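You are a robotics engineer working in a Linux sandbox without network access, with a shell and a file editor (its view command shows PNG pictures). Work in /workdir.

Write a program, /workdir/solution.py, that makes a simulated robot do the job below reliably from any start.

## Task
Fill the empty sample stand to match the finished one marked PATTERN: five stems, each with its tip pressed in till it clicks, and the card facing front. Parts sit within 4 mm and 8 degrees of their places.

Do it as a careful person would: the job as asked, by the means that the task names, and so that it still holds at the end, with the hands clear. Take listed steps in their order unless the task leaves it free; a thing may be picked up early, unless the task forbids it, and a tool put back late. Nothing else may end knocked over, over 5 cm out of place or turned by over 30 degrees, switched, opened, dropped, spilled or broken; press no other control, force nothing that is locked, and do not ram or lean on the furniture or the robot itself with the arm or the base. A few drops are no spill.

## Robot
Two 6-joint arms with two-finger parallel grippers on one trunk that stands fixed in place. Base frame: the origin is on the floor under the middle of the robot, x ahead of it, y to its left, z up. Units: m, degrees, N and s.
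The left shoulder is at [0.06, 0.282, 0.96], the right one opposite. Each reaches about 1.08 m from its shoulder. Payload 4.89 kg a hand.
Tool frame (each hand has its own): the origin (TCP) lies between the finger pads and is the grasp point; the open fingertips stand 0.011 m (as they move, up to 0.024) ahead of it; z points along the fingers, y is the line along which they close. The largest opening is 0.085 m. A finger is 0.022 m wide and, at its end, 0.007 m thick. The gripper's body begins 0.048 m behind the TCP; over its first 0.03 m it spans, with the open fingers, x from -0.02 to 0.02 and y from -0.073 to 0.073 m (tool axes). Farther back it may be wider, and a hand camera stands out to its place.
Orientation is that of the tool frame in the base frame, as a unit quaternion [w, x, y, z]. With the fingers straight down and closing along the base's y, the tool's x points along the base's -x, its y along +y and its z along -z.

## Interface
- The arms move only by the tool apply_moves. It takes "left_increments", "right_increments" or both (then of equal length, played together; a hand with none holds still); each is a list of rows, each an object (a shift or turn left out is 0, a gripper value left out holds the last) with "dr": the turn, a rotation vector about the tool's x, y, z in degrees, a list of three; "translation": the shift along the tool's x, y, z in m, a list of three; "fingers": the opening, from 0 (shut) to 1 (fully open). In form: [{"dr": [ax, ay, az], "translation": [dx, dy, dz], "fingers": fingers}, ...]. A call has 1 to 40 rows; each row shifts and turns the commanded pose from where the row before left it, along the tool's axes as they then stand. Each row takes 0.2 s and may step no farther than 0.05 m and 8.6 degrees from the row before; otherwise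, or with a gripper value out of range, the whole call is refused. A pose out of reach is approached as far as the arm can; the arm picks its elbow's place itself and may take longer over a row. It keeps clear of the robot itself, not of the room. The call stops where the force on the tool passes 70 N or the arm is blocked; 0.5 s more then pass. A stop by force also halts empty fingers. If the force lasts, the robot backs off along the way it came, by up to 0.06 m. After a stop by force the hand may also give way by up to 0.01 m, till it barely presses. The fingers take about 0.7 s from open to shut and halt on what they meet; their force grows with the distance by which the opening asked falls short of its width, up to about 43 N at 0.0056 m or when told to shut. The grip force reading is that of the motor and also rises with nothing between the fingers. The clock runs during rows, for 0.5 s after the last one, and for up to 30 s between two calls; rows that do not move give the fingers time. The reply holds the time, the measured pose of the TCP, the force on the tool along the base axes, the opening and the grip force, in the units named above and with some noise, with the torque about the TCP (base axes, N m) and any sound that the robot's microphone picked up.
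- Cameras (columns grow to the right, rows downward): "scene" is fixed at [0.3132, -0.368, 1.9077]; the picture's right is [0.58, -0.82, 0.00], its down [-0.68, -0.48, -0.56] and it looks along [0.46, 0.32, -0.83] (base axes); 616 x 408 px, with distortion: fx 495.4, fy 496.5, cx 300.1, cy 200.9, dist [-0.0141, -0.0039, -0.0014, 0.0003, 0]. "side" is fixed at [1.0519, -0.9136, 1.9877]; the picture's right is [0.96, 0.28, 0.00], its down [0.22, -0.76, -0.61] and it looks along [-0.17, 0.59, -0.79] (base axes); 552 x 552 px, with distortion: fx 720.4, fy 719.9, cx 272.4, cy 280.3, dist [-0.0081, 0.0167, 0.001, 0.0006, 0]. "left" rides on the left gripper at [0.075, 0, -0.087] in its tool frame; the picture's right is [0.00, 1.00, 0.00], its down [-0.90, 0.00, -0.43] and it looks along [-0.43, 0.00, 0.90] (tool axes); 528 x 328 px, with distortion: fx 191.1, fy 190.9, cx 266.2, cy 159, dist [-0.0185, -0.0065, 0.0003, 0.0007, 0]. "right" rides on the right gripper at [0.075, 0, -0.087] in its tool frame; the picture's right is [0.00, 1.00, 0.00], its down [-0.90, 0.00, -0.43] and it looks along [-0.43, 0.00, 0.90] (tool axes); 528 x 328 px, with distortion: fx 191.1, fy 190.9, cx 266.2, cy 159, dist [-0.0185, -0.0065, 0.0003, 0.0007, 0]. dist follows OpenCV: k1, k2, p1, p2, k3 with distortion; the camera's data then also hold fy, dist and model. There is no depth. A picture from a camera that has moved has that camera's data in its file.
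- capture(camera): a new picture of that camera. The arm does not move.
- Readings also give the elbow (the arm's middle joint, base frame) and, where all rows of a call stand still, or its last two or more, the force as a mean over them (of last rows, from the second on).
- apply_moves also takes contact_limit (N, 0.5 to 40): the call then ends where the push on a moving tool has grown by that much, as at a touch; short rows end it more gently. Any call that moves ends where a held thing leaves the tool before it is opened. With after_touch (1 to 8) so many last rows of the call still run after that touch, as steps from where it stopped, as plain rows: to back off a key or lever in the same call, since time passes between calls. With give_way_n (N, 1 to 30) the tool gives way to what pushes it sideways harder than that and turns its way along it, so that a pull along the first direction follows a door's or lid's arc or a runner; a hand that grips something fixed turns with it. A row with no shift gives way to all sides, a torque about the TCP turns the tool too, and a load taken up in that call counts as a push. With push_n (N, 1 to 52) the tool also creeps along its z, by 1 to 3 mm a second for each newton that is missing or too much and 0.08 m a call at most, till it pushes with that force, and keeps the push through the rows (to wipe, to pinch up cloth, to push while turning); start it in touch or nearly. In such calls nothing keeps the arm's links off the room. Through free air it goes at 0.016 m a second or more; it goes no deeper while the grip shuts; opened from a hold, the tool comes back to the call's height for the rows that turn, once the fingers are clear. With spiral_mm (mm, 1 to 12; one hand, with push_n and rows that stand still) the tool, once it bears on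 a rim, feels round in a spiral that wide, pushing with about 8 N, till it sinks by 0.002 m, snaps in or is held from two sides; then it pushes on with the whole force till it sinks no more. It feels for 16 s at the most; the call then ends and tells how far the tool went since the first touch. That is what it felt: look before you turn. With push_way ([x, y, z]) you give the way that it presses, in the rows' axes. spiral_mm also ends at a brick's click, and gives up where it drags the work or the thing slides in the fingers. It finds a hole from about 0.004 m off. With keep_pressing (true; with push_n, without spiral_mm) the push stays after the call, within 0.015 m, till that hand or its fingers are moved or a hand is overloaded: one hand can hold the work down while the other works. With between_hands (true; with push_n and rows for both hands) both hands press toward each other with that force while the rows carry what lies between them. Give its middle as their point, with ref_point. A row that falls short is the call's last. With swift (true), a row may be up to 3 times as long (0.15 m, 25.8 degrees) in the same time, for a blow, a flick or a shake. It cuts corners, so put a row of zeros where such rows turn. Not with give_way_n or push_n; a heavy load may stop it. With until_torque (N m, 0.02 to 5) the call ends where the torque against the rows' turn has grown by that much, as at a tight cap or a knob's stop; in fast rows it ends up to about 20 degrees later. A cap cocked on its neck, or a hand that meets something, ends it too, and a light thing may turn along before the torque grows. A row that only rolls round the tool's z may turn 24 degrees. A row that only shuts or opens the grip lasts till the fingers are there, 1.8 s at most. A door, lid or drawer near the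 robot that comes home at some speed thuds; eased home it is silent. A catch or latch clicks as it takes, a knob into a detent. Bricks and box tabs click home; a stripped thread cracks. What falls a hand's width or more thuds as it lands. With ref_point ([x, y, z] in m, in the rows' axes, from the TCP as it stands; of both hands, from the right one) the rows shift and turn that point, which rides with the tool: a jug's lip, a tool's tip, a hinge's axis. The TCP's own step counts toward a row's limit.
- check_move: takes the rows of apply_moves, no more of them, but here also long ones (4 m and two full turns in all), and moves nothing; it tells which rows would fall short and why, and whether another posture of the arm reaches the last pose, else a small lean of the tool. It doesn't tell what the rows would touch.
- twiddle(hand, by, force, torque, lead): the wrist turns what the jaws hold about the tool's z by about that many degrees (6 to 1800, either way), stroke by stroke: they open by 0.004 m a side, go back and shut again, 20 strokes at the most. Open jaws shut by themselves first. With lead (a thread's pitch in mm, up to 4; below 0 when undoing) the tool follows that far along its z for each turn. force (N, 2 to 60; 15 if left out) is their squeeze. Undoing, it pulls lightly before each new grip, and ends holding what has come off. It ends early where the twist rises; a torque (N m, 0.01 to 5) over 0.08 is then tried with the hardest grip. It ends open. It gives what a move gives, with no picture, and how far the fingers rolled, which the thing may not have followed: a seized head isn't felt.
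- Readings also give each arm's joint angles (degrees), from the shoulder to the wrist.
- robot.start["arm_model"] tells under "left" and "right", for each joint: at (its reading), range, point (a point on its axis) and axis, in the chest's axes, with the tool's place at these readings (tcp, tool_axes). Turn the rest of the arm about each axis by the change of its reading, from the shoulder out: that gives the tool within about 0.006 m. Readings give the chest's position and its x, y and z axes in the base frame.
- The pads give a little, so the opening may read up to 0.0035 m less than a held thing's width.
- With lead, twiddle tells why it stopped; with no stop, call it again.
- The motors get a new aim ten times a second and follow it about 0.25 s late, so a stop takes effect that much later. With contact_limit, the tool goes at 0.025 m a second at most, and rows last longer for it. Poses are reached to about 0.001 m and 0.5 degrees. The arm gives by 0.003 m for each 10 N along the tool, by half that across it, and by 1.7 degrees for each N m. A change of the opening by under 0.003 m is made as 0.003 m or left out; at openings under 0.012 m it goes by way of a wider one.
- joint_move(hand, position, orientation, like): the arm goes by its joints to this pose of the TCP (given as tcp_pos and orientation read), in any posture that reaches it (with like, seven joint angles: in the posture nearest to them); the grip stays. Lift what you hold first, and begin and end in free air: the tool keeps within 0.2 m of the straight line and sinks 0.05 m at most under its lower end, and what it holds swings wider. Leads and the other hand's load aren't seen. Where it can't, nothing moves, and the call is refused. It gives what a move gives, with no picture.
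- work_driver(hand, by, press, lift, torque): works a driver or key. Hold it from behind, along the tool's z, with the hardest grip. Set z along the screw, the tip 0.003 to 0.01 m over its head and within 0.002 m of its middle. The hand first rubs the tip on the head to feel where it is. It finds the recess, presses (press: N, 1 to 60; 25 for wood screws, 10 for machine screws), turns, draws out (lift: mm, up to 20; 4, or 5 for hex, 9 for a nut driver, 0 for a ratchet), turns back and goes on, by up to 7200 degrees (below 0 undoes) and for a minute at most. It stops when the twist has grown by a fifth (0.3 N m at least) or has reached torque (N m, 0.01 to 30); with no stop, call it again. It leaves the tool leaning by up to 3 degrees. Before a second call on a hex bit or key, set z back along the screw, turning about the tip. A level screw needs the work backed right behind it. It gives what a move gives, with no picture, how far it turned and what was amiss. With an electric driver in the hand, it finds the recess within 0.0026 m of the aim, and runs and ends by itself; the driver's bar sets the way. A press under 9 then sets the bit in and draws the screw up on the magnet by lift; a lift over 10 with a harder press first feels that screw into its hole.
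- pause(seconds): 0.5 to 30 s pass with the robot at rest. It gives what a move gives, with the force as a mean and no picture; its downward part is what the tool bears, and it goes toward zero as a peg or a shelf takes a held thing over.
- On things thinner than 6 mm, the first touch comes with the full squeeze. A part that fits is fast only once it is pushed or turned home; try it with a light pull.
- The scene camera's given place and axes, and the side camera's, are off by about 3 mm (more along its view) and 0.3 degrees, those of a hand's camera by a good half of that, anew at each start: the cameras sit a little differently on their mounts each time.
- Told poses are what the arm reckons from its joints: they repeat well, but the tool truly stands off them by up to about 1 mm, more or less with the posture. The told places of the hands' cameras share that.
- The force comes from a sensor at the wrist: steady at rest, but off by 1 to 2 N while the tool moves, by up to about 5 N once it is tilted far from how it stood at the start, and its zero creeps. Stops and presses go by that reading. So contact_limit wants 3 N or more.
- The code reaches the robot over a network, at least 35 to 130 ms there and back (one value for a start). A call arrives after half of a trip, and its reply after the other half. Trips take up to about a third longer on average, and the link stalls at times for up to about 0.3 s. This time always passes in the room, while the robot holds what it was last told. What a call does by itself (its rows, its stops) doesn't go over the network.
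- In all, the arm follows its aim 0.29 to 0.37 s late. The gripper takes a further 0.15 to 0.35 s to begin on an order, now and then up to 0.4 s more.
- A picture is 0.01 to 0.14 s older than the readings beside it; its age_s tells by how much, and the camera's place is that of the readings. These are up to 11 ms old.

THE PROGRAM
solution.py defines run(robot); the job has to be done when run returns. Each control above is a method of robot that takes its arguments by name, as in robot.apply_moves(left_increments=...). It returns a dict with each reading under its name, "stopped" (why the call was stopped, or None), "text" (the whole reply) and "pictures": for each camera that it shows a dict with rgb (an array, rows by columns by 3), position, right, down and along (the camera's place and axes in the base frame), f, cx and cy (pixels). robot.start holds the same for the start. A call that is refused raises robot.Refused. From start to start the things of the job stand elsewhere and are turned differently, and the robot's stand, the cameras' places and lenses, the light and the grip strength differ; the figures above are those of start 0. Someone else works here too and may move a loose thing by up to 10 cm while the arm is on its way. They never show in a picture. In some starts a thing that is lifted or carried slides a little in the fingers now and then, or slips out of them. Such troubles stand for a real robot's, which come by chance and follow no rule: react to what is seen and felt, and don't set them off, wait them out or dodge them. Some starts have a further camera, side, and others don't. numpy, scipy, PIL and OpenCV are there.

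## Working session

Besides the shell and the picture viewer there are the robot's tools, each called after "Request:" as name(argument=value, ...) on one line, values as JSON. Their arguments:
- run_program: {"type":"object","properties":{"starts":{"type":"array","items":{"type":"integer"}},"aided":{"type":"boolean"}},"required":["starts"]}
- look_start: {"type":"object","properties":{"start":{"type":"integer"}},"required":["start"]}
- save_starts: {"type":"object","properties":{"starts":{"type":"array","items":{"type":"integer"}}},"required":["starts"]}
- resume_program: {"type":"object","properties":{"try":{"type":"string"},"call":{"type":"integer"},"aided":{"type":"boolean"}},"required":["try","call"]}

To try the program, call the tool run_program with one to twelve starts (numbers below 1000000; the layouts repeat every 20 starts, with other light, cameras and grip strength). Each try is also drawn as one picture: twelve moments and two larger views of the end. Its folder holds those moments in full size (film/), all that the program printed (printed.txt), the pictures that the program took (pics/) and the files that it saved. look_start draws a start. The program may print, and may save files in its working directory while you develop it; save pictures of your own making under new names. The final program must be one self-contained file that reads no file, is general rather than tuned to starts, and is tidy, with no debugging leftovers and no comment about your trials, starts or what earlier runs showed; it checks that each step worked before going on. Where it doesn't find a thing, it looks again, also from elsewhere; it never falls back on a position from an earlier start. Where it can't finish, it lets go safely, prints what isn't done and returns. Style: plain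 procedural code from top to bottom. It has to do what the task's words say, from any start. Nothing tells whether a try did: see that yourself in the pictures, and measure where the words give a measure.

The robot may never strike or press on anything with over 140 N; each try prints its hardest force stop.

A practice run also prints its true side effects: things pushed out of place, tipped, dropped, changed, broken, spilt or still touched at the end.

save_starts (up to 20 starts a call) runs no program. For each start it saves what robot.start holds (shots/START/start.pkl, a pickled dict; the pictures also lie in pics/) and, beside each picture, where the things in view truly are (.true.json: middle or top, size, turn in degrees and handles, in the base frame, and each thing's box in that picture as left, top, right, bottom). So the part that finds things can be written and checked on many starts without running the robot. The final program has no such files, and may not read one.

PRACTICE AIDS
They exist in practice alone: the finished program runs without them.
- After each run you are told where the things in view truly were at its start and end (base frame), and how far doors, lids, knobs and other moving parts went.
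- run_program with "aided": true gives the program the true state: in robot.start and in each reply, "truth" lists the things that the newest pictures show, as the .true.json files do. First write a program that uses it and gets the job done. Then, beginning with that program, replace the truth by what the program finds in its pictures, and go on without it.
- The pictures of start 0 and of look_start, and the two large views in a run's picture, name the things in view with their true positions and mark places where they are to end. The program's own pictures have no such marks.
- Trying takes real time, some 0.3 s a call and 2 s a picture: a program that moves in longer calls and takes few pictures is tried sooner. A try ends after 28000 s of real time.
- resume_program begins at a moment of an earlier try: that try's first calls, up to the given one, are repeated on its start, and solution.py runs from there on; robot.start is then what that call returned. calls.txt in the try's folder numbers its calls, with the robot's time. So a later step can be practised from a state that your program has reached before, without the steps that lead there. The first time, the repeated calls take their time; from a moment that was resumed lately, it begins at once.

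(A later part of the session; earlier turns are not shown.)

```bash
cd /workdir; cat src/p3*
```

```text
# ---------------------------------------------------------------- the things on the bench
# Colours are relative to the bench's top; sizes are in mm.

BLACK, YELLOW, MAROON = (0.22, 0.22, 0.22), (1.0, 0.82, 0.25), (0.6, 0.28, 0.38)
CREAM, GREY, WHITE = (1.09, 1.08, 0.98), (0.72, 0.74, 0.76), (0.85, 0.83, 0.77)
PINK, BLUE, GOLD, GREEN = (0.8, 0.47, 0.53), (0.22, 0.37, 0.58), (0.68, 0.52, 0.2), (0.26, 0.48, 0.3)
RED, BROWN, BRASS = (0.62, 0.16, 0.15), (0.4, 0.26, 0.18), (0.53, 0.43, 0.19)
STEEL, FLOCK, SOOT = (0.5, 0.51, 0.51), (0.72, 0.72, 0.69), (0.11, 0.11, 0.11)


def rod(grip, lie, *pieces):
    """A round part made of pieces (colour, (height, radius), ...), measured from its foot.

    grip is the height at which it is held, lie the angle of its axis when it lies on its side."""
    rings = np.array([(h / 1000, np.interp(h, *np.transpose(profile)) / 1000, *colour)
                      for colour, *profile in pieces
                      for h in np.arange(profile[0][0] + 0.75, profile[-1][0], 1.5)])
    heights, radii = rings[:, 0], rings[:, 1]
    return SimpleNamespace(bodies=[lathe(*profile) for _, *profile in pieces], heights=heights, radii=radii,
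                           colours=rings[:, 2:], length=pieces[-1][-1][0] / 1000, grip=grip / 1000, lie=lie,
                           rest=max(radii * np.sin(np.radians(lie)) - heights * np.cos(np.radians(lie))))


SHANK = (WHITE, (0, 1.0), (0.8, 1.5), (6, 1.5))
STEMS = {name + " stem": rod(44, 92, (colour, (0, 9), (19, 9)), (colour, (19, 3.2), (54, 3.2)))
         for name, colour in dict(pink=PINK, white=WHITE, blue=BLUE, gold=GOLD, green=GREEN).items()}
TIPS = {
    "lip brush": rod(16, 87, SHANK, (BRASS, (6, 3.5), (19, 3.7)),
                     (BROWN, (19, 3.7), (23, 4.5), (27, 4.2), (31, 2.8), (36, 0.4))),
    "mascara brush": rod(18, 94, SHANK, (SOOT, (6, 3), (11, 3)), (SOOT, (11, 4.5), (36, 3))),
    "silicone tip": rod(14, 104, SHANK, (RED, (6, 3), (9, 5.2), (12, 6), (17, 5.7), (24, 3.4), (31, 0.5))),
    "flocked tip": rod(20, 91, SHANK, (FLOCK, (6, 3), (18, 4.8), (22, 4.8), (27, 3.8), (31, 2), (32, 0.8))),
    "steel ball tip": rod(20, 77, SHANK, (STEEL, (6, 3), (14, 3)),
                          (STEEL, *[(20 - 6 * np.cos(a), 6 * np.sin(a)) for a in np.linspace(0.1, 3.1, 12)])),
}
RODS = {**STEMS, **TIPS}

SOCKETS = block([-14], np.arange(2, -3, -1) * 42, [8])
STEM_HOLES = block([0], np.arange(2, -3, -1) * 46, [7])
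TIP_HOLES = block([-35], np.arange(2, -3, -1) * 42, [8])
TIP_SEAT, PROUD = 0.048 * UP, 0.004 * UP
STAND_SLOT, BOARD_SLOT = np.array([0.022, 0, 0.019]), np.array([0.04, 0, 0.014])

CARD = block((-1, -0.9), (-95, 95), (0, 88))
LEANING_CARD = np.vstack([CARD, block((-5, 6), (-96, 96), [89])])
SHAPES = {"card": [CARD], **{name: part.bodies for name, part in RODS.items()}}
LABEL = block((-72, -36), (-60, 60), [0])
MAT = (0.93, 0.93, 0.93)
STAND_BOXES = [((-35, 35), (-110, 110), 19.5), ((14, 30), (-101.5, 101.5), 31)]
BOXES = {"pattern": STAND_BOXES, "stand": STAND_BOXES, "stem board": [((-25, 25), (-115, 115), 12)],
         "tip board": [((-55, 55), (-110, 110), 14), ((32, 48), (-101.5, 101.5), 30)]}


def rim(x, y, z):
    """Points round the front and the ends of a rectangle."""
    return np.vstack([block([-x], span(y, 4), [z]), block(span(x, 4), (-y, y), [z])])


# Each look is a list of (colours, tint tolerance, weight, points of one height).
VIVID = [PINK, BLUE, GOLD, GREEN]
CARD_BAND = [MAROON, (0.58, 0.44, 0.49), (0.78, 0.6, 0.66)]
CARD_FACE = [(0.7, 0.62, 0.65), (1.0, 0.91, 0.93)]
LOOKS = {
    "pattern": [([BLACK], 0.12, 1, block(span(28, 4), span(104, 4), [19])),
                ([YELLOW], 0.12, 2, block(span(8, 4) - 53, span(32, 4), [0])),
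                ([BLACK], 0.12, -1, rim(45, 122, 10))],
    "stand": [([BLACK], 0.12, 1, block(span(32, 4), span(108, 4), [12])),
              ([BLACK], 0.12, -1, rim(46, 122, 0))],
    "tip board": [(CARD_BAND, 0.02, 1, block(span(4, 4) + 40, span(92, 4), [93])),
                  (CARD_BAND, 0.02, -1, block(span(4, 4) + 40, (-114, -110, -106, 106, 110, 114), [93])),
                  (CARD_FACE, 0.012, 1, block([40], span(92, 4), [45])),
                  (CARD_FACE, 0.012, -1, block(span(8, 4) + 16, span(92, 4), [14])),
                  ([GREY], 0.02, 0.5, block(span(40, 4) - 10, span(104, 4), [14])),
                  ([GREY], 0.02, -0.5, rim(68, 126, 0))],
    "stem board": [([CREAM], 0.015, 1, block((-21, -17, 17, 21), span(112, 4), [12])),
                   ([CREAM], 0.015, -1, rim(36, 126, 6)),
                   (VIVID, 0.05, 1, block(span(4, 4), np.add.outer(span(92, 46), span(4, 4)).ravel(), [22])),
                   (VIVID, 0.05, -1, block((-18, 0, 18), span(92, 46)[1:] - 23, [22]))],
}


# ---------------------------------------------------------------- finding the stands and boards

def best_spot(pics, look, taken, near, reach):
    """The spot whose colours best match a look, near a point and off the spots already taken."""
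    xs, ys = near[0] + span(min(reach, 0.3) + 0.15, 0.004), near[1] + span(reach + 0.15, 0.004)
    maps = []
    for colours, tint, _, points in look:
        cells = grid(xs, ys, [BENCH + points[0, 2]]).reshape(len(xs), len(ys), 3)
        total, seen = 0.0, 1e-3
        for pic in pics:
            pixels = project(pic, cells)
            weight = (sample(pic.mask, pixels) > 0.99) * nearness(pic, cells)
            image = sample(blur(pic.image, 0.7), pixels)
            total = total + weight * np.max([likeness(image, c, tint=tint) for c in colours], 0)
            seen = seen + weight
        maps.append(np.float32(total / seen))
    centres = grid(xs, ys, [0])
    free = (abs(centres[:, :2] - near[:2]) < [min(reach, 0.3), reach]).all(1)
    for spot in taken:
        free &= distance(centres, [prism(spot, (-55, 55), (-150, 150), 0)]) > 0
    best = (-np.inf, None)
    for yaw in span(45, 3):
        score = 0
        for (_, _, weight, points), likely in zip(look, maps):
            kernel = np.zeros((81, 81), np.float32)
            cells = np.round(points @ turn(UP, yaw).T / 0.004).astype(int) + 40
            np.add.at(kernel, (cells[:, 0], cells[:, 1]), weight / len(points))
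            score = score + cv2.filter2D(likely, -1, kernel, borderType=cv2.BORDER_CONSTANT).ravel() * free
        best = max(best, (score.max(), (*centres[score.argmax(), :2], yaw)))
    return np.array(best[1]), best[0]


def card_pose(name, spot):
    """The pose of a card that stands in the slot of that stand or board."""
    pose = on_bench(spot)
    return carry(pose, BOARD_SLOT if name == "tip board" else STAND_SLOT), pose[1]


def bodies_of(cell, name, spot):
    """The boxes that a stand or board is made of, and its card if it has one."""
    cards = [carry(card_pose(name, spot), CARD)] if name in ("pattern", cell.card_in) else []
    return [carry(on_bench(spot), block(x, y, (0, top))) for x, y, top in BOXES[name]] + cards


def fit_spot(cell, pics, name, guess, reach=0.008):
    """Fit a stand or board to the edges near a guess.  Returns its spot and the fit's support."""
    shifts = grid(span(reach, 0.001), span(reach, 0.001), [0])
    yaws = span(4, 1)
    scores = [edge_scores(pics, bodies_of(cell, name, guess + [0, 0, yaw]), shifts) for yaw in yaws]
    i, j = np.unravel_index(np.argmax(scores), np.shape(scores))
    return fit(pics, lambda spot, _: bodies_of(cell, name, spot), guess + shifts[j] + [0, 0, yaws[i]],
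               (0.002, 0.002, 1.5), reaches=(2, 1.5, 1.5))


# ---------------------------------------------------------------- finding stems and tips

def rod_bodies(name, foot, axis):
    return [carry((foot, turn(swing(UP, axis))), body) for body in RODS[name].bodies]


def place(foot, axis=UP, score=1.0, nest=None):
    """Where a stem or tip is; nest is the number of the hole in which it stands, if any."""
    return SimpleNamespace(foot=foot, axis=axis, score=score, nest=nest)


def middle_of(name, found):
    return found.foot + found.axis * RODS[name].length / 2


def lean_of(found):
    return np.degrees(np.arccos(np.clip(found.axis[2], -1, 1)))


def direction(headings, leans):
    headings, leans = np.radians(np.broadcast_arrays(headings, leans))
    return np.stack([np.cos(headings) * np.sin(leans), np.sin(headings) * np.sin(leans), np.cos(leans)], -1)


def match(pics, name, feet, axes, above=0.0):
    """How well a stem or tip shows at each of the places: its own colours, standing out all round.

    Only what is more than "above" from its foot counts."""
    part, axes = RODS[name], np.broadcast_to(axes, feet.shape)[:, None]
    heights, radii = np.r_[part.heights, -0.003, part.length + 0.003], np.r_[part.radii, 0.003, 0.003]
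    centres = feet[:, None] + heights[:, None] * axes
    total, weights = np.zeros((2, len(feet), len(part.radii)))
    for pic in pics:
        if not sample(pic.mask, project(pic, centres[::5, ::4])).any():
            continue
        sideways = np.cross(axes, centres - pic.eye)
        far, wide = np.linalg.norm(centres - pic.eye, axis=-1), np.linalg.norm(sideways, axis=-1) + 1e-9
        middle = project(pic, centres)
        across = project(pic, centres + sideways * (radii / wide)[..., None]) - middle
        beyond = across * (1 + 1.8 / (np.linalg.norm(across, axis=-1, keepdims=True) + 1e-9))
        inside = sample(pic.image, np.array([middle + 0.45 * across, middle - 0.45 * across]))
        outside = sample(pic.image, np.array([middle + beyond, middle - beyond]))
        ridge = np.sqrt(np.maximum(((outside - inside).prod(0)).sum(-1), 0))[:, :-2]
        body, ends = inside.mean(0)[:, :-2], inside.mean(0)[:, -2:]
        lit = 1 + 0.35 * np.maximum(np.cross(axes, sideways)[:, :-2, 2:] / wide[:, :-2, None], 0)
        shown = likeness(body, lit * part.colours, tint=0.07) * np.tanh(ridge / 0.15)
        apart = np.linalg.norm(ends - np.average(body, 1, part.radii)[:, None], axis=-1).mean(1)
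        shown *= 0.5 + 0.5 * np.minimum(apart / (ridge.mean(1) + 0.02), 1)[:, None]
        seen = sample(pic.mask, np.array([middle + beyond, middle, middle - beyond])).min(0) > 0.99
        weight = (seen * (wide / far) ** 2 * (0.25 / far) ** 3)[:, :-2]
        total, weights = total + shown * weight, weights + weight
    shares = np.sqrt(part.radii) * (part.heights > above)
    covered = np.minimum(weights / 0.15, 1) * shares
    return (covered * total / (weights + 1e-9)).sum(1) / np.maximum(covered.sum(1), 0.75 * shares.sum())


def cover_scores(view, name, pose, shifts):
    """For each shift of a stem or tip, the square mm of change that it covers, less those where it would show."""
    part, axis = RODS[name], pose[1][:, 2]
    across = np.multiply.outer(np.outer((-0.6, 0, 0.6), part.radii), unit(np.cross(axis, pose[0] - view.eye)))
    pixels = project(view, pose[0] + part.heights[:, None] * axis + across + shifts[:, None, None])
    changed = np.tanh((np.linalg.norm(sample(view.image, pixels), axis=-1) / 0.1) ** 2)
    missing = (1 - changed) * (1 - likeness(sample(view.backdrop, pixels), 0.8 * part.colours, 0.4, 0.05))
    return (sample(view.mask, pixels) * (changed - missing) * np.minimum(part.radii, 0.003) * 1000).sum((1, 2))


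def standing_score(pics, name, foot, above=0.0):
    steps = span(0.003, 0.0015)
    return match(pics, name, foot + grid(steps, steps, [0]), UP, above).max()


def assign(pics, names, feet):
    """Give each of the parts its own one of the places where they may stand: {name: (index, score)}."""
    table = np.array([[standing_score(pics, name, foot) for foot in feet] for name in names])
    return {list(names)[i]: (j, table[i, j]) for i, j in zip(*linear_sum_assignment(-table))}


def holes(cell, name, points):
    return carry(on_bench(cell.spots[name]), points)


def nests(cell, name):
    """Where such a part can stand: in the five holes of its board, then at the five places of the stand.

    A tip stands proud of its seat till it has been pressed."""
    if name in STEMS:
        return np.vstack([holes(cell, "stem board", STEM_HOLES), holes(cell, "stand", SOCKETS)])
    seats = holes(cell, "stand", SOCKETS) + TIP_SEAT + PROUD * (name not in cell.pressed)
    return np.vstack([holes(cell, "tip board", TIP_HOLES), seats])


def in_nest(cell, pics, name, nest):
    foot = nests(cell, name)[nest]
    return place(foot, UP, standing_score(pics, name, foot, 0.022 * (name in STEMS and nest > 4)), nest)


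def ground(cell, points):
    """Height of the bench, board or stand under each point."""
    levels = np.full(len(points), BENCH)
    for name, spot in cell.spots.items():
        inside = distance(points * [1, 1, 0], [prism(spot, *BOXES[name][0])]) < 0
        levels[inside] = BENCH + BOXES[name][0][2] / 1000
    return levels


def level_under(cell, point):
    return ground(cell, point[None])[0]


def ground_grid(cell, xs, ys):
    points = grid(xs, ys, [0])
    return points + np.outer(ground(cell, points), UP)


def lying(name, points, headings):
    """Feet and axes of a part that lies flat with its middle over these points of the ground."""
    part, axes = RODS[name], direction(headings, RODS[name].lie)
    return points + part.rest * UP - axes * [1, 1, 0] * part.length / 2, axes


def probe(image, spots):
    """Look up pixels that are given as complex numbers."""
    return sample(image, np.ascontiguousarray(spots, np.complex64).view(np.float32).reshape(*spots.shape, 2))


def edge_across(view, spots, normals):
    """How clearly an edge with these normals shows at the spots, and whether the spots are in sight."""
    grain, doubled = probe(view.grain, spots), normals * normals
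    return grain[..., 0] * doubled.real + grain[..., 1] * doubled.imag, grain[..., 2]


def glance(views, name, feet, axes):
    """A quick score for many places of a part: edges along its sides and at its ends, its colours between.

    The steel ball shows best by its glint, the mascara brush on a black stand by its white shank."""
    part, total, weights = RODS[name], 0.0, 0.0
    rings = np.linspace(1, len(part.heights) - 2, 9).round().astype(int)
    colours, which = np.unique(part.colours[rings], axis=0, return_inverse=True)
    heights = np.float32(np.r_[part.heights[rings], 0, part.length, part.grip, 0.0035])
    radii, end_radii = np.float32(part.radii[rings]), np.float32([-part.radii[0], part.radii[-1]])
    for view in views:
        foot, axis = np.float32([feet - view.eye, np.broadcast_to(axes, feet.shape)] @ view.axes.T)
        x, y, depth = (foot[:, k, None] + heights * axis[:, k, None] for k in range(3))
        scale = view.raw["f"] / depth
        centres = (x + 1j * y) * scale + (99.5 + 99.5j)
        way = centres[:, 8:9] - centres[:, :1] + 1e-6
        way /= abs(way)
        (left, seen_left), (right, seen_right) = (
            edge_across(view, centres[:, :9] + side * way * radii * scale[:, :9], 1j * way) for side in (1j, -1j))
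        ends = np.prod(edge_across(view, centres[:, 9:11] + way * abs(axis[:, 2:]) * scale[:, 9:11] * end_radii, way), 0)
        alike = np.float32(np.dstack([likeness(view.image, 1.2 * colour, 0.45, 0.08) for colour in colours]))
        colour = probe(alike, centres[:, :9]).reshape(len(feet), 9, -1)[:, np.arange(9), which.ravel()]
        seen, sides = seen_left * seen_right, (left + right + 2 * np.minimum(left, right)) / 4
        score = (seen * (sides + 0.3) * colour).mean(1) + 0.15 * ends.sum(1) * colour.mean(1)
        if name == "steel ball tip":
            score += 0.9 * probe(view.glints, centres[:, 11]) * seen[:, 6]
        if name == "mascara brush":
            score += 0.6 * probe(view.dots, centres[:, 12]) * colour.mean(1)
        total, weights = total + score, weights + seen.mean(1)
    return total / np.maximum(weights, 0.7 * len(views))


def best_few(views, name, feet, axes, count, careful=False):
    scores = glance(views, name, feet, axes) + (match(views, name, feet, axes) if careful else 0)
    order = np.argsort(-scores)[:count]
    return feet[order], np.broadcast_to(axes, feet.shape)[order]


def both_ways(views, name, feet, axes):
    """The best of these places, and the best of those that point the other way."""
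    feet, axes = best_few(views, name, *best_few(views, name, feet, axes, 300), 300, True)
    ahead = axes @ axes[0] > 0
    back = (feet + RODS[name].length * axes, -axes) if ahead.all() else (feet[~ahead], axes[~ahead])
    return [(some[:20], ways[:20]) for some, ways in ((feet[ahead], axes[ahead]), back)]


def lying_places(cell, views, name, point):
    """Many likely places for a part that lies flat near a point, the best in the first view first."""
    steps, headings = span(0.012 + 0.4 * RODS[name].length, 0.002), np.arange(0, 360, 6)
    points = ground_grid(cell, point[0] + steps, point[1] + steps)
    feet, axes = lying(name, np.repeat(points, len(headings), 0), np.tile(headings, len(points)))
    return best_few(views[:1], name, feet, axes, 3000)


def leaning_places(views, name, feet, axes):
    """Two places for a leaning part that looks in the first view as it would in the given places.

    A sweep along the line of sight is followed by a random search that closes in."""
    half, random, places = RODS[name].length / 2, np.random.default_rng(0), []
    nearer, leans = grid(np.arange(-0.012, 0.03, 0.003), span(55, 11) + 90).T
    middles = (feet + half * axes)[:, None] + nearer[:, None] * unit(views[0].eye - feet[0])
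    axes = direction(bearing(axes.T)[:, None], leans)
    for feet, axes in both_ways(views, name, (middles - half * axes).reshape(-1, 3), axes.reshape(-1, 3)):
        for spread in (1, 0.7, 0.5, 0.35):
            parents = np.arange(400) % len(feet)
            noise = spread * random.normal(size=(2, 400, 3)) * (np.arange(400) >= len(feet))[:, None]
            middles, axes = (feet + half * axes)[parents] + 0.002 * noise[0], axes[parents] + 0.12 * noise[1]
            axes /= np.linalg.norm(axes, axis=1, keepdims=True)
            feet, axes = best_few(views, name, middles - half * axes, axes, 20)
        places.append(place(feet[0], axes[0]))
    return places


def hunt(cell, views, name, point):
    """Rough places for a part near a point: those where it is at rest on the ground, and those where it leans."""
    feet, axes = lying_places(cell, views, name, point)
    resting = [place(some[0], ways[0]) for some, ways in both_ways(views, name, feet, axes)]
    steps = span(0.025, 0.001)
    resting.append(place(best_few(views, name, ground_grid(cell, point[0] + steps, point[1] + steps), UP, 1)[0][0]))
    resting += [place(foot) for foot in nests(cell, name) if np.hypot(*(foot - point)[:2]) < 0.02]
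    return resting, leaning_places(views, name, feet[:300:2], axes[:300:2])


def settle(views, name, found, free=False):
    """Fit a part closely to the edges of the close-ups; unless it is free, its height and lean are kept."""
    def placed(numbers):
        axis = direction(*numbers[3:])
        return numbers[:3] - axis * RODS[name].length / 2, axis

    middle, facing = middle_of(name, found), bearing(found.axis)
    along, across, turns = (0.007, 0.001, span(4, 4)) if len(views) > 1 else (0.009, 0.006, span(12, 4))
    if lean_of(found) == 0:
        along, across, turns = 0.003, 0.003, [0]
    shifts = grid(span(along, 0.001), span(across, 0.001), [0])
    shifts = shifts @ [found.axis if free else heading(facing), heading(facing + 90), UP]
    trials = [np.r_[middle, facing + angle, lean_of(found)] for angle in turns]
    scores = [agreement(views, rod_bodies(name, foot, axis), shifts) + match(views, name, foot + shifts, axis) / 2
              for foot, axis in map(placed, trials)]
    i, j = np.unravel_index(np.argmax(scores), np.shape(scores))
    numbers, _ = fit(views, lambda n, _: rod_bodies(name, *placed(n)), trials[i] + np.r_[shifts[j], 0, 0],
                     (0.001, 0.001, 0.002 if free else 1e-6, 3, 5 if free else 0.01), (2, 1.5, 1.5), 0.05)
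    foot, axis = placed(numbers)
    looks = glance(views, name, foot[None], axis) + match(views, name, foot[None], axis)
    return place(foot, axis, (agreement(views, rod_bodies(name, foot, axis), np.zeros((1, 3))) + looks / 2)[0])


def at_rest(cell, name, found):
    """The place, set exactly upright, into a hole or flat on the ground if it is nearly so."""
    middle = middle_of(name, found)
    if lean_of(found) < 8:
        foot = middle - UP * RODS[name].length / 2
        gaps = np.linalg.norm((nests(cell, name) - foot) * [1, 1, 0.4], axis=1)
        if gaps.min() < 0.006:
            return place(nests(cell, name)[gaps.argmin()], UP, found.score, gaps.argmin())
        return place(foot, UP, found.score)
    flat = place(*lying(name, np.r_[middle[:2], level_under(cell, middle)], bearing(found.axis)), found.score)
    nearly = abs(lean_of(found) - RODS[name].lie) < 12 and abs(middle_of(name, flat) - middle)[2] < 0.003
    return flat if nearly else found


def novelty(pic, record):
    """A picture of how far each pixel lies outside the colours that an earlier one has round it."""
    then, near = record.image * gain_between(pic, record), np.ones((3, 3))
    excess = pic.image - np.clip(pic.image, cv2.erode(then, near), cv2.dilate(then, near))
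    return altered(pic, image=np.float32(np.linalg.norm(excess, axis=-1) * pic.mask * record.mask))


def newness(cell, name, found):
    """How clearly the last survey showed something at this place that is not in the records (0 to 1)."""
    spine = found.foot + np.outer(RODS[name].heights, found.axis)
    shown = [np.tanh((sample(view.image, project(view, spine)) / 0.2) ** 2).mean() for view in cell.news]
    return min(2 * max(shown, default=0), 1)


def identify(cell, views, name, point):
    """The best fit of a part near a point.

    It counts against a fit if it leans on nothing, runs on like an edge, or is one of the fixtures."""
    resting, leaning = hunt(cell, views, name, point)
    fits = [settle(views, name, found) for found in resting]
    for found in (settle(views, name, found, True) for found in leaning):
        spine = np.linspace(found.foot, found.foot + RODS[name].length * found.axis, 8)
        found.score -= 0.12 if distance(spine, standing_things(cell)).min() < 0.012 else 0.35
        fits.append(found)
    for found in fits:
        slid = found.foot + np.outer((-0.8, 0.8), RODS[name].length * found.axis)
        found.score -= max(glance(views, name, slid, found.axis).max() - 0.18, 0)
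        beyond = middle_of(name, found)[0] - cell.area[1] + 0.005
        found.score -= np.clip(30 * beyond, 0, 1) * (1 - newness(cell, name, found))
    return at_rest(cell, name, max(fits, key=lambda found: found.score))


def screened(pics, bodies, margin=2):
    """The pictures with whatever these bodies cover left out."""
    return [altered(pic, mask=pic.mask * open_view(pic, bodies, margin)) for pic in pics]


def known_parts(cell):
    """Bodies that cover the parts already found, those of the pattern, and the cards."""
    feet = holes(cell, "pattern", SOCKETS)
    shown = [(name, feet[index] + TIP_SEAT * (name in TIPS), UP) for name, index in cell.sockets.items()]
    shown += [(name, found.foot, found.axis) for name, found in cell.parts.items()]
    cards = [carry(card_pose(name, cell.spots[name]), LEANING_CARD) for name in ("pattern", cell.card_in) if name]
    return [body for part in shown for body in rod_bodies(*part)] + cards


def bare_bench(cell, pic, area):
    """Mask of the pixels that show an area of the bench itself."""
    covers = [body for name, spot in cell.spots.items() for body in bodies_of(cell, name, spot)]
    covers += known_parts(cell) + [holes(cell, "pattern", LABEL)]
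    tiles = [grid(area[:2], (y, y + 0.051), [BENCH]) for y in np.arange(*area[2:], 0.05)]
    return pic.mask * open_view(pic, covers) * cv2.erode(1 - open_view(pic, tiles, 0), np.ones((3, 3)))


def measure_area(cell, pics):
    """Find the strip of bare bench between the front edge and the fixtures at the back."""
    front, back, right, left = cell.area
    wider = front - 0.06, back + 0.06, right, left
    xs, ys = np.arange(*wider[:2], 0.002), np.arange(right + 0.15, left - 0.1, 0.004)
    cells = grid(xs, ys, [BENCH]).reshape(len(xs), len(ys), 3)
    total, weights = 0.0, 1e-3
    for pic in pics:
        pixels = project(pic, cells)
        weight = (sample(bare_bench(cell, pic, wider), pixels) > 0.99) * nearness(pic, cells)
        total = total + weight * likeness(sample(pic.image, pixels), MAT, 0.2, 0.05)
        weights = weights + weight
    bare = xs[total.sum(1) / weights.sum(1) > 0.65]
    cell.area = (bare[0] - 0.035, bare[-1], right, left) if len(bare) > 100 else (front - 0.035, back, right, left)


def scenery(cell, pic):
    """The picture as a record of what belongs to the room: all but the bare bench of the work area."""
    return altered(pic, mask=1 - bare_bench(cell, pic, cell.area))


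def specks(cell, pics, records, count):
    """The points of the ground where something small stands out most that is not in the records.

    Each record is an earlier picture from the place of the one that it goes with."""
    front, back, right, left = cell.area
    xs, ys = np.arange(front, back + 0.09, 0.0015), np.arange(right - 0.08, left + 0.08, 0.0015)
    points = ground_grid(cell, xs, ys).reshape(len(xs), len(ys), 3)
    cells, near, total, weights = points + 0.005 * UP, np.ones((3, 3)), 0.0, 0.3
    for pic, record in zip(pics, records):
        pixels, old_pixels = project(pic, cells), project(record, cells)
        plain = cv2.medianBlur(np.uint8(np.clip(pic.image * 160, 0, 255)), 21) / np.float32(160)
        now, then = sample(blur(pic.image, 0.8), pixels), sample(blur(record.image, 0.8), old_pixels)
        then *= gain_between(pic, record)
        change = np.linalg.norm(now - np.clip(now, cv2.erode(then, near), cv2.dilate(then, near)), axis=-1)
        odd = np.minimum(np.linalg.norm(now - sample(plain, pixels), axis=-1),
                         change + (sample(record.mask, old_pixels) < 0.5) * (xs < back + 0.005)[:, None])
        weight = (sample(pic.mask, pixels) > 0.99) * nearness(pic, cells)
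        total, weights = total + weight * np.sqrt(odd), weights + weight
    strength = blur(np.float32(total / weights), 2.5)
    peaks = np.flatnonzero(strength == cv2.dilate(strength, np.ones((17, 17))))
    peaks = peaks[np.argsort(-strength.ravel()[peaks])[:count]]
    return list(zip(strength.ravel()[peaks], points.reshape(-1, 3)[peaks]))


def suspects(cell, pics, records, names):
    """Points where these parts may be, each with a score, the likeliest first."""
    pics, scored = screened(pics, known_parts(cell)), []
    for strength, point in specks(cell, pics, records, 14):
        near = sorted(pics, key=lambda pic: -nearness(pic, point) * sample(pic.mask, project(pic, point)))
        views = [close_up(pic, point) for pic in near[:3]]
        places = {name: best_few(views, name, *lying_places(cell, views, name, point), 100) for name in names}
        looks = max((glance(views, name, *places[name]) + match(views, name, *places[name])).max() for name in names)
        scored.append((strength + looks / 2, point))
    for name, nest in itertools.product(names, range(10)):
        found = in_nest(cell, pics, name, nest)
        scored.append((2 * found.score, found.foot + 0.011 * UP))
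    return sorted(scored, key=lambda entry: -entry[0])


def card_shows(pics, pose, shifts=np.zeros((1, 3))):
    """For each shift of the card from this pose, how well the dark band along the top of its front shows."""
    points = carry(pose, block([-1], span(88, 8), (71, 75, 79, 83, 86))) + shifts[:, None]
    total, weights = 0.0, 1e-3
    for pic in pics:
        pixels, square = project(pic, points), (points - pic.eye) @ pose[1][:, 0]
        weight = (sample(pic.mask, pixels) > 0.99) * nearness(pic, points) * np.maximum(square, 0) ** 2
        total, weights = total + weight * likeness(sample(pic.image, pixels), MAROON, tint=0.03), weights + weight
    return (total / weights).mean(1)
```

```bash
cd /workdir; cat src/p4*
```

```text
# ---------------------------------------------------------------- planning

HOVER_OPENING = 0.05
WATCH_OPENING = 0.02
RAISED = 0.045


def bounding(spot, body):
    """The prism round a body, square to a spot."""
    points = local(on_bench(spot), body) * 1000
    low, high = points.min(0), points.max(0)
    return prism(spot, (low[0], high[0]), (low[1], high[1]), high[2])


def standing_things(cell, skip=()):
    """Prisms round the stands, the boards, the cards and the parts."""
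    prisms = [prism(cell.spots["pattern"], (-23, -5), (-93, 93), 98)]
    for name, spot in cell.spots.items():
        count = 3 if name == "pattern" or "card" not in skip else 2
        prisms += [bounding(spot, body) for body in bodies_of(cell, name, spot)[:count]]
    for name, found in cell.parts.items():
        if name not in skip:
            prisms += [bounding((*found.foot[:2], bearing(found.axis)), body)
                       for body in rod_bodies(name, found.foot, found.axis)]
    return prisms


def obstacles(cell, skip=(), level=BENCH):
    """Whatever stands higher than a level, with fences for the fixtures round the work area.

    The rear fence makes room for a skipped part that lies beyond it."""
    front, back, right, left = cell.area
    back = max([back] + [middle_of(name, cell.parts[name])[0] + 0.025 for name in skip if name in cell.parts])
    fences = [prism((back, 0, 0), (start, 500), (-900, 900), top) for start, top in ((0, 34), (12, 64), (33, 110))]
    fences += [prism((front, left, 0), (0, 500), (60, 500), 50), prism((front, right, 0), (0, 500), (-500, -60), 50)]
    return [box for box in fences + standing_things(cell, skip) if box[-1] > level + 0.002]


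def hands_for(point):
    return sorted(SIDE, key=lambda hand: -SIDE[hand] * (point[1] - 0.03))


def arm_points(hand, pose, width):
    """Points on the gripper and round the wrist."""
    ball = 0.06 * grid(*[(-1, 0, 1)] * 3) / np.sqrt(2)
    return np.vstack([carry(pose, hand_points(width)), *(centre + ball for centre in posture(hand, pose)[1])])


def viewpoint(cell, hand, target, options, skip=(), other_arm=None):
    """The hand's pose for the first of the options that gives a free view of a target.

    An option is the line of sight and the way of the fingers, each (azimuth, tilt), and the distance.
    While parts are lost, the hand keeps above anything that they may be."""
    prisms, screens = obstacles(cell, skip), standing_things(cell, skip)
    prisms.append(prism((0, 0, 0), (0, 2000), (-2000, 2000), 0 if other_arm else 62))
    if not other_arm:
        prisms.append(prism(cell.spots["stand"], (-23, -5), (-93, 93), 92))
    for line, fingers, reach in options:
        sight, axes, away = tool(*line)[:, 2], tool(*fingers), np.arange(0.008, reach, 0.004)
        pose = target - reach * sight - axes @ cell.mounts[hand][0], axes
        if not posture(hand, pose):
            continue
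        if (distance(target - np.outer(away, sight), screens) < np.minimum(away / 5, 0.006)).any():
            continue
        if clearance(hand, pose, hand_points(WATCH_OPENING), prisms) < 0.015:
            continue
        if other_arm and other_arm.query(arm_points(hand, pose, WATCH_OPENING), 1, 0, 2, 0.03)[0].min() < 0.02:
            continue
        return pose
    return None


def close_views(lines, reaches=(0.17, 0.2, 0.24)):
    """Options for viewpoint along these lines of sight, such that the fingers don't hide the target."""
    ways = [(azimuth, tilt) for azimuth in (0, 45, -45, 90, -90) for tilt in (0, 20, -20, 35, -35, 50)]
    for reach, line, fingers in itertools.product(reaches, lines, ways):
        x, y, z = tool(*line)[:, 2] @ tool(*fingers)
        if -0.45 * z < x < 0.1 * z and abs(y) < 0.7 * z:
            yield line, fingers, reach


def lies(found):
    return found.axis[2] < 0.8


def floor_for(cell, name, height):
    """How far down the fingers may go at a height along a part: to the ground, or a little under one that leans."""
    found = cell.parts[name]
    centre = found.foot + height * found.axis
    return max(level_under(cell, centre), centre[2] - 0.009 if lies(found) else BENCH)


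def gripping(pose, grip, width, endwise=False):
    """A way to take a thing: the hand's pose, the thing's pose in the shut hand, and the opening before."""
    return SimpleNamespace(pose=pose, grip=grip, width=width, endwise=endwise, hand=None, handy=True)


def standing_grips(cell, name, hand):
    """Slanting grips, as deep as the room over the ground allows."""
    found, part = cell.parts[name], RODS[name]
    centre, lean = found.foot + part.grip * found.axis, turn(swing(UP, found.axis))
    room = centre[2] - floor_for(cell, name, part.grip) - 0.0015
    for tilt in (40, 45, 34, 50, 25) if name in TIPS else (38, 45, 30, 52, 20, 10):
        sin, cos = np.sin(np.radians(tilt)), np.cos(np.radians(tilt))
        deep = np.clip((room - 0.011 * sin) / cos, 0.004, 0.007)
        between_pads = [max(0.011 - (room - deep * cos) / sin, -0.002), 0, 0.024 - deep]
        for azimuth in -SIDE[hand] * np.array([0, 15, -15, 30, -30, 45, -45, 60, -60, 80, -80]):
            axes = lean @ tool(azimuth, tilt)
            pose = centre - axes @ between_pads, axes
            yield gripping(pose, compose(inverse(pose), (found.foot, lean @ turn(UP, azimuth))), 0.024)


def lying_grip(cell, name, height, tilt, skew, flip=1, slide=0.0, least=0.0):
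    """A grip at a height along a part, with the corners of the pads right under it.

    A part that is taken a little askew turns square as the fingers shut; one taken by its ends does not."""
    found, part = cell.parts[name], RODS[name]
    azimuth, endwise = bearing(found.axis) + 90 - 90 * flip, abs(skew) > 50
    axes = tool(azimuth + skew, flip * tilt)
    x, y, _ = (np.outer(part.heights - height, found.axis * [1, 1, 0]) @ tool(azimuth + skew, 0)).T
    thick = 2 * (abs(y) + part.radii * np.cos(np.radians(skew)))[abs(x) < 0.016].max()
    corner = [0.011 * np.sign(flip * tilt) + slide, 0, finger_end(thick if endwise else 0)]
    floor = np.r_[(found.foot + height * found.axis)[:2], floor_for(cell, name, height) + 0.001]
    shut = axes if endwise else tool(azimuth, flip * tilt)
    attitude = turn(UP, azimuth) @ turn([0, 1, 0], flip * lean_of(found))
    grip = compose(inverse((floor - shut @ corner, shut)), (found.foot, attitude))
    return gripping((floor - axes @ corner, axes), grip, round(max(thick + 0.008, least), 3), endwise)


def card_grips(cell, hand):
    card = card_pose(cell.card_in, cell.spots[cell.card_in])
    for tilt, along in ((0, 0), (15, 0), (25, 0.02), (35, 0.02), (35, 0.05), (45, 0.05), (50, 0.075), (60, 0.08)):
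        for flip in (1, -1):
            axes = tool(cell.spots[cell.card_in][2] - flip * SIDE[hand] * 90, flip * tilt)
            pose = carry(card, [0, SIDE[hand] * along, 0.078]) - axes @ [0, 0, 0.012], axes
            yield gripping(pose, compose(inverse(pose), card), 0.02)


def goal_of(cell, name, turned=0):
    """The pose in which a thing is to end; stems and tips may be turned about their axes."""
    if name == "card":
        return card_pose(cell.card_to, cell.spots[cell.card_to])
    socket = holes(cell, "stand", SOCKETS[cell.sockets[name]])
    return socket + TIP_SEAT * (name in TIPS), turn(UP, cell.spots["stand"][2] + turned)


def at_goal(cell, name):
    return name in cell.parts and cell.parts[name].nest == 5 + cell.sockets[name]


def stem_for(cell, tip):
    return next(name for name in STEMS if cell.sockets[name] == cell.sockets[tip])


def riders(cell, name):
    """The tip that is pressed into this stem, if there is one."""
    return [tip for tip in cell.pressed if stem_for(cell, tip) == name]


def partners(cell, name):
    return [name, stem_for(cell, name)] if name in TIPS else [name, *riders(cell, name)]


def imagined(cell, gone=(), **parts):
    """The cell as it would be with some parts gone and others in new places."""
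    kept = {name: found for name, found in cell.parts.items() if name not in gone}
    return altered(cell, parts={**kept, **parts})


def depth_of(name):
    """How far a thing goes in."""
    return 0.006 if name in TIPS else 0.012


def plan_put(cell, name, hand, grip):
    """How the thing is turned to suit the hand, and the pose from which the other hand watches."""
    yaw, side = cell.spots["stand"][2], SIDE[hand]
    skip = partners(cell, name)
    prisms = obstacles(cell, skip)
    for turned in (0,) if name == "card" else (45, 35, 55, 25, 15, 0, -15):
        goal = goal_of(cell, name, -side * turned)
        pose = compose(goal, inverse(grip))
        column = [shifted(pose, rise * UP) for rise in np.linspace(0, depth_of(name) + RAISED, 3)]
        if not all(posture(hand, stage) for stage in column):
            continue
        if clearance(hand, pose, hand_points(0.022), prisms) < (0.002 if name == "card" else 0.004):
            continue
        other_arm = cKDTree(np.vstack([arm_points(hand, stage, 0.022) for stage in column]))
        if name == "card":
            options = [((yaw + side * off, 50), (yaw + side * (off - 20), 45), reach)
                       for reach in (0.2, 0.23, 0.26, 0.3) for off in (10, 25, 40)]
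        else:
            slopes = (70, 62) if name in TIPS else (55, 62)
            options = [((yaw + side * (apart - turned), slope), (yaw + side * (apart - turned - aside), slope - slant), reach)
                       for reach in (0.13, 0.15, 0.18, 0.22) for slope in slopes for apart in (100, 85, 70)
                       for aside, slant in ((25, 5), (38, 5), (30, 15)) if apart - turned <= 70]
        target = goal[0] + (0.04 if name == "card" else depth_of(name)) * UP
        view = viewpoint(cell, OTHER[hand], target, options, skip, other_arm)
        if view:
            return -side * turned, view
    return None


def plan_pick(cell, name):
    """A hand and a grip with which the thing can go straight to its place."""
    found = cell.parts.get(name)
    if found and middle_of(name, found)[0] > cell.area[1]:
        return None
    prisms = obstacles(cell, [name, *riders(cell, name)], floor_for(cell, name, RODS[name].grip) if found else BENCH)
    for hand in hands_for(found.foot if found else cell.spots[cell.card_in]):
        if name == "card":
            grips = card_grips(cell, hand)
        elif lies(found):
            grips = (lying_grip(cell, name, RODS[name].grip, angle - lean_of(found), skew, least=0.022)
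                     for skew in (0, 6, -6, 12, -12) for angle in (44, 40, 48, 36, 52))
        else:
            grips = standing_grips(cell, name, hand)
        hopeless = []
        for plan in grips:
            if any(np.allclose(plan.grip[1], axes) for axes in hopeless):
                continue
            if clearance(hand, plan.pose, hand_points(plan.width), prisms) < 0.004:
                continue
            if plan_put(cell, name, hand, plan.grip):
                plan.hand = hand
                return plan
            hopeless.append(plan.grip[1])
    return None


def plan_rescue(cell, name):
    """The handiest grip with which an awkwardly placed part can be moved elsewhere.

    Tight grips are risked only once the card is out of the way; after each miss the choice varies."""
    part = RODS[name]
    around = functools.cache(lambda height: obstacles(cell, [name, *riders(cell, name)], floor_for(cell, name, height)))
    heights = [(part.grip, 0), (part.grip - 0.007, 0.3), (part.grip + 0.006, 0.4)] + [(0.01, 0.2)] * (name in STEMS)
    options = [(cost + abs(tilt) / 50 + abs(skew) / 40, height, tilt, skew, 0) for height, cost in heights
               for tilt in span(45, 15) for skew in span(45, 15)]
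    options += [(cost + 0.5 + abs(skew) / 40, height, 0, skew, slide) for height, cost in heights
                for skew in span(15, 15) for slide in (-0.008, 0.008)]
    options += [(1.5 + abs(tilt) / 60 + 40 * abs(slide), part.length / 2, tilt, 90, slide)
                for tilt in span(30, 15) for slide in span(0.007, 0.0035)]
    best, merit, random = None, -np.inf, np.random.default_rng(len(cell.misses))
    for hand, flip, (cost, height, tilt, skew, slide) in itertools.product(SIDE, (1, -1), options):
        cost += 0.2 * hands_for(cell.parts[name].foot).index(hand) + random.uniform(0, 0.2 * len(cell.misses))
        if 2 - cost > merit:
            plan = lying_grip(cell, name, height, tilt, skew, flip, slide)
            room = clearance(hand, plan.pose, hand_points(plan.width), around(height))
            if room > (-0.002 if cell.card_in == "stand" else 0.002) and 400 * min(room, 0.005) - cost > merit:
                best, merit = plan, 400 * min(room, 0.005) - cost
                best.hand, best.handy = hand, room > 0.002 and not plan.endwise
    return best


def in_the_way(cell, name):
    """The fewest stems that have to leave the stand before a part among them can be taken."""
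    middle = middle_of(name, cell.parts[name])
    near = sorted((stem for stem in STEMS if at_goal(cell, stem)),
                  key=lambda stem: np.linalg.norm(cell.parts[stem].foot - middle))
    plans = [plan_rescue(imagined(cell, [part for stem in near[:count] for part in partners(cell, stem)]), name)
             for count in range(4)]
    costs = [count + 2.5 * (not plan.handy) if plan else np.inf for count, plan in enumerate(plans)]
    return near[:np.argmin(costs)]


def plan_lay(cell, upright):
    """The hand's pose that puts the held part on a free patch of the bench, and that patch.

    Unless it is to stand upright it is laid as flat as may be, and if possible so that it can go
    straight to its place from there."""
    name, hand, grip = cell.held.name, cell.held.hand, cell.held.grip
    prisms, (front, back, right, left), stand = obstacles(cell), cell.area, cell.spots["stand"]
    prisms += [prism(patch * [1, 1, 0], (-10, 10), (-10, 10), 90) for patch in cell.patches[-3:]]
    points = grid(np.arange(front + 0.09, back - 0.08, 0.02), np.arange(right + 0.1, left - 0.1, 0.02), [BENCH])
    room = np.minimum(distance(points, prisms), 0.06) - 0.03 * abs(points[:, 1] - stand[1] + 0.12)
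    room -= upright * 0.3 * np.maximum(0.2 - abs(points[:, 1] - stand[1]), 0)
    thing = carry(grip, np.vstack(SHAPES[name]))
    shape = np.vstack([hand_points(0.012), thing])
    choice = None
    for share in (1, 0.7, 0.4, 0)[:1 if upright else 4]:
        for point, azimuth in itertools.product(points[np.argsort(-room)[:24]], (45, -45, 80, -80, 135, -135, 0)):
            axis = tool(azimuth, 0) @ grip[1][:, 2]
            wanted = UP if upright else direction(bearing(axis), RODS[name].lie)
            axes = turn(swing(axis, wanted), share) @ tool(azimuth, 0)
            middle = axes @ (thing.min(0) + thing.max(0)) / 2
            pose = point - np.r_[middle[:2], (shape @ axes[2]).min()], axes
            if min(clearance(hand, pose, hand_points(0.05), prisms), distance(carry(pose, thing), prisms).min()) > 0.008:
                laid = place(point) if upright else place(*lying(name, point, bearing(axis)))
                if share < 1 or name == "card" or plan_pick(imagined(cell, **{name: laid}), name):
                    return pose, point
                choice = choice or (pose, point)
        if choice:
            return choice
    raise Setback(f"there is no room to put the {name} down")
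```

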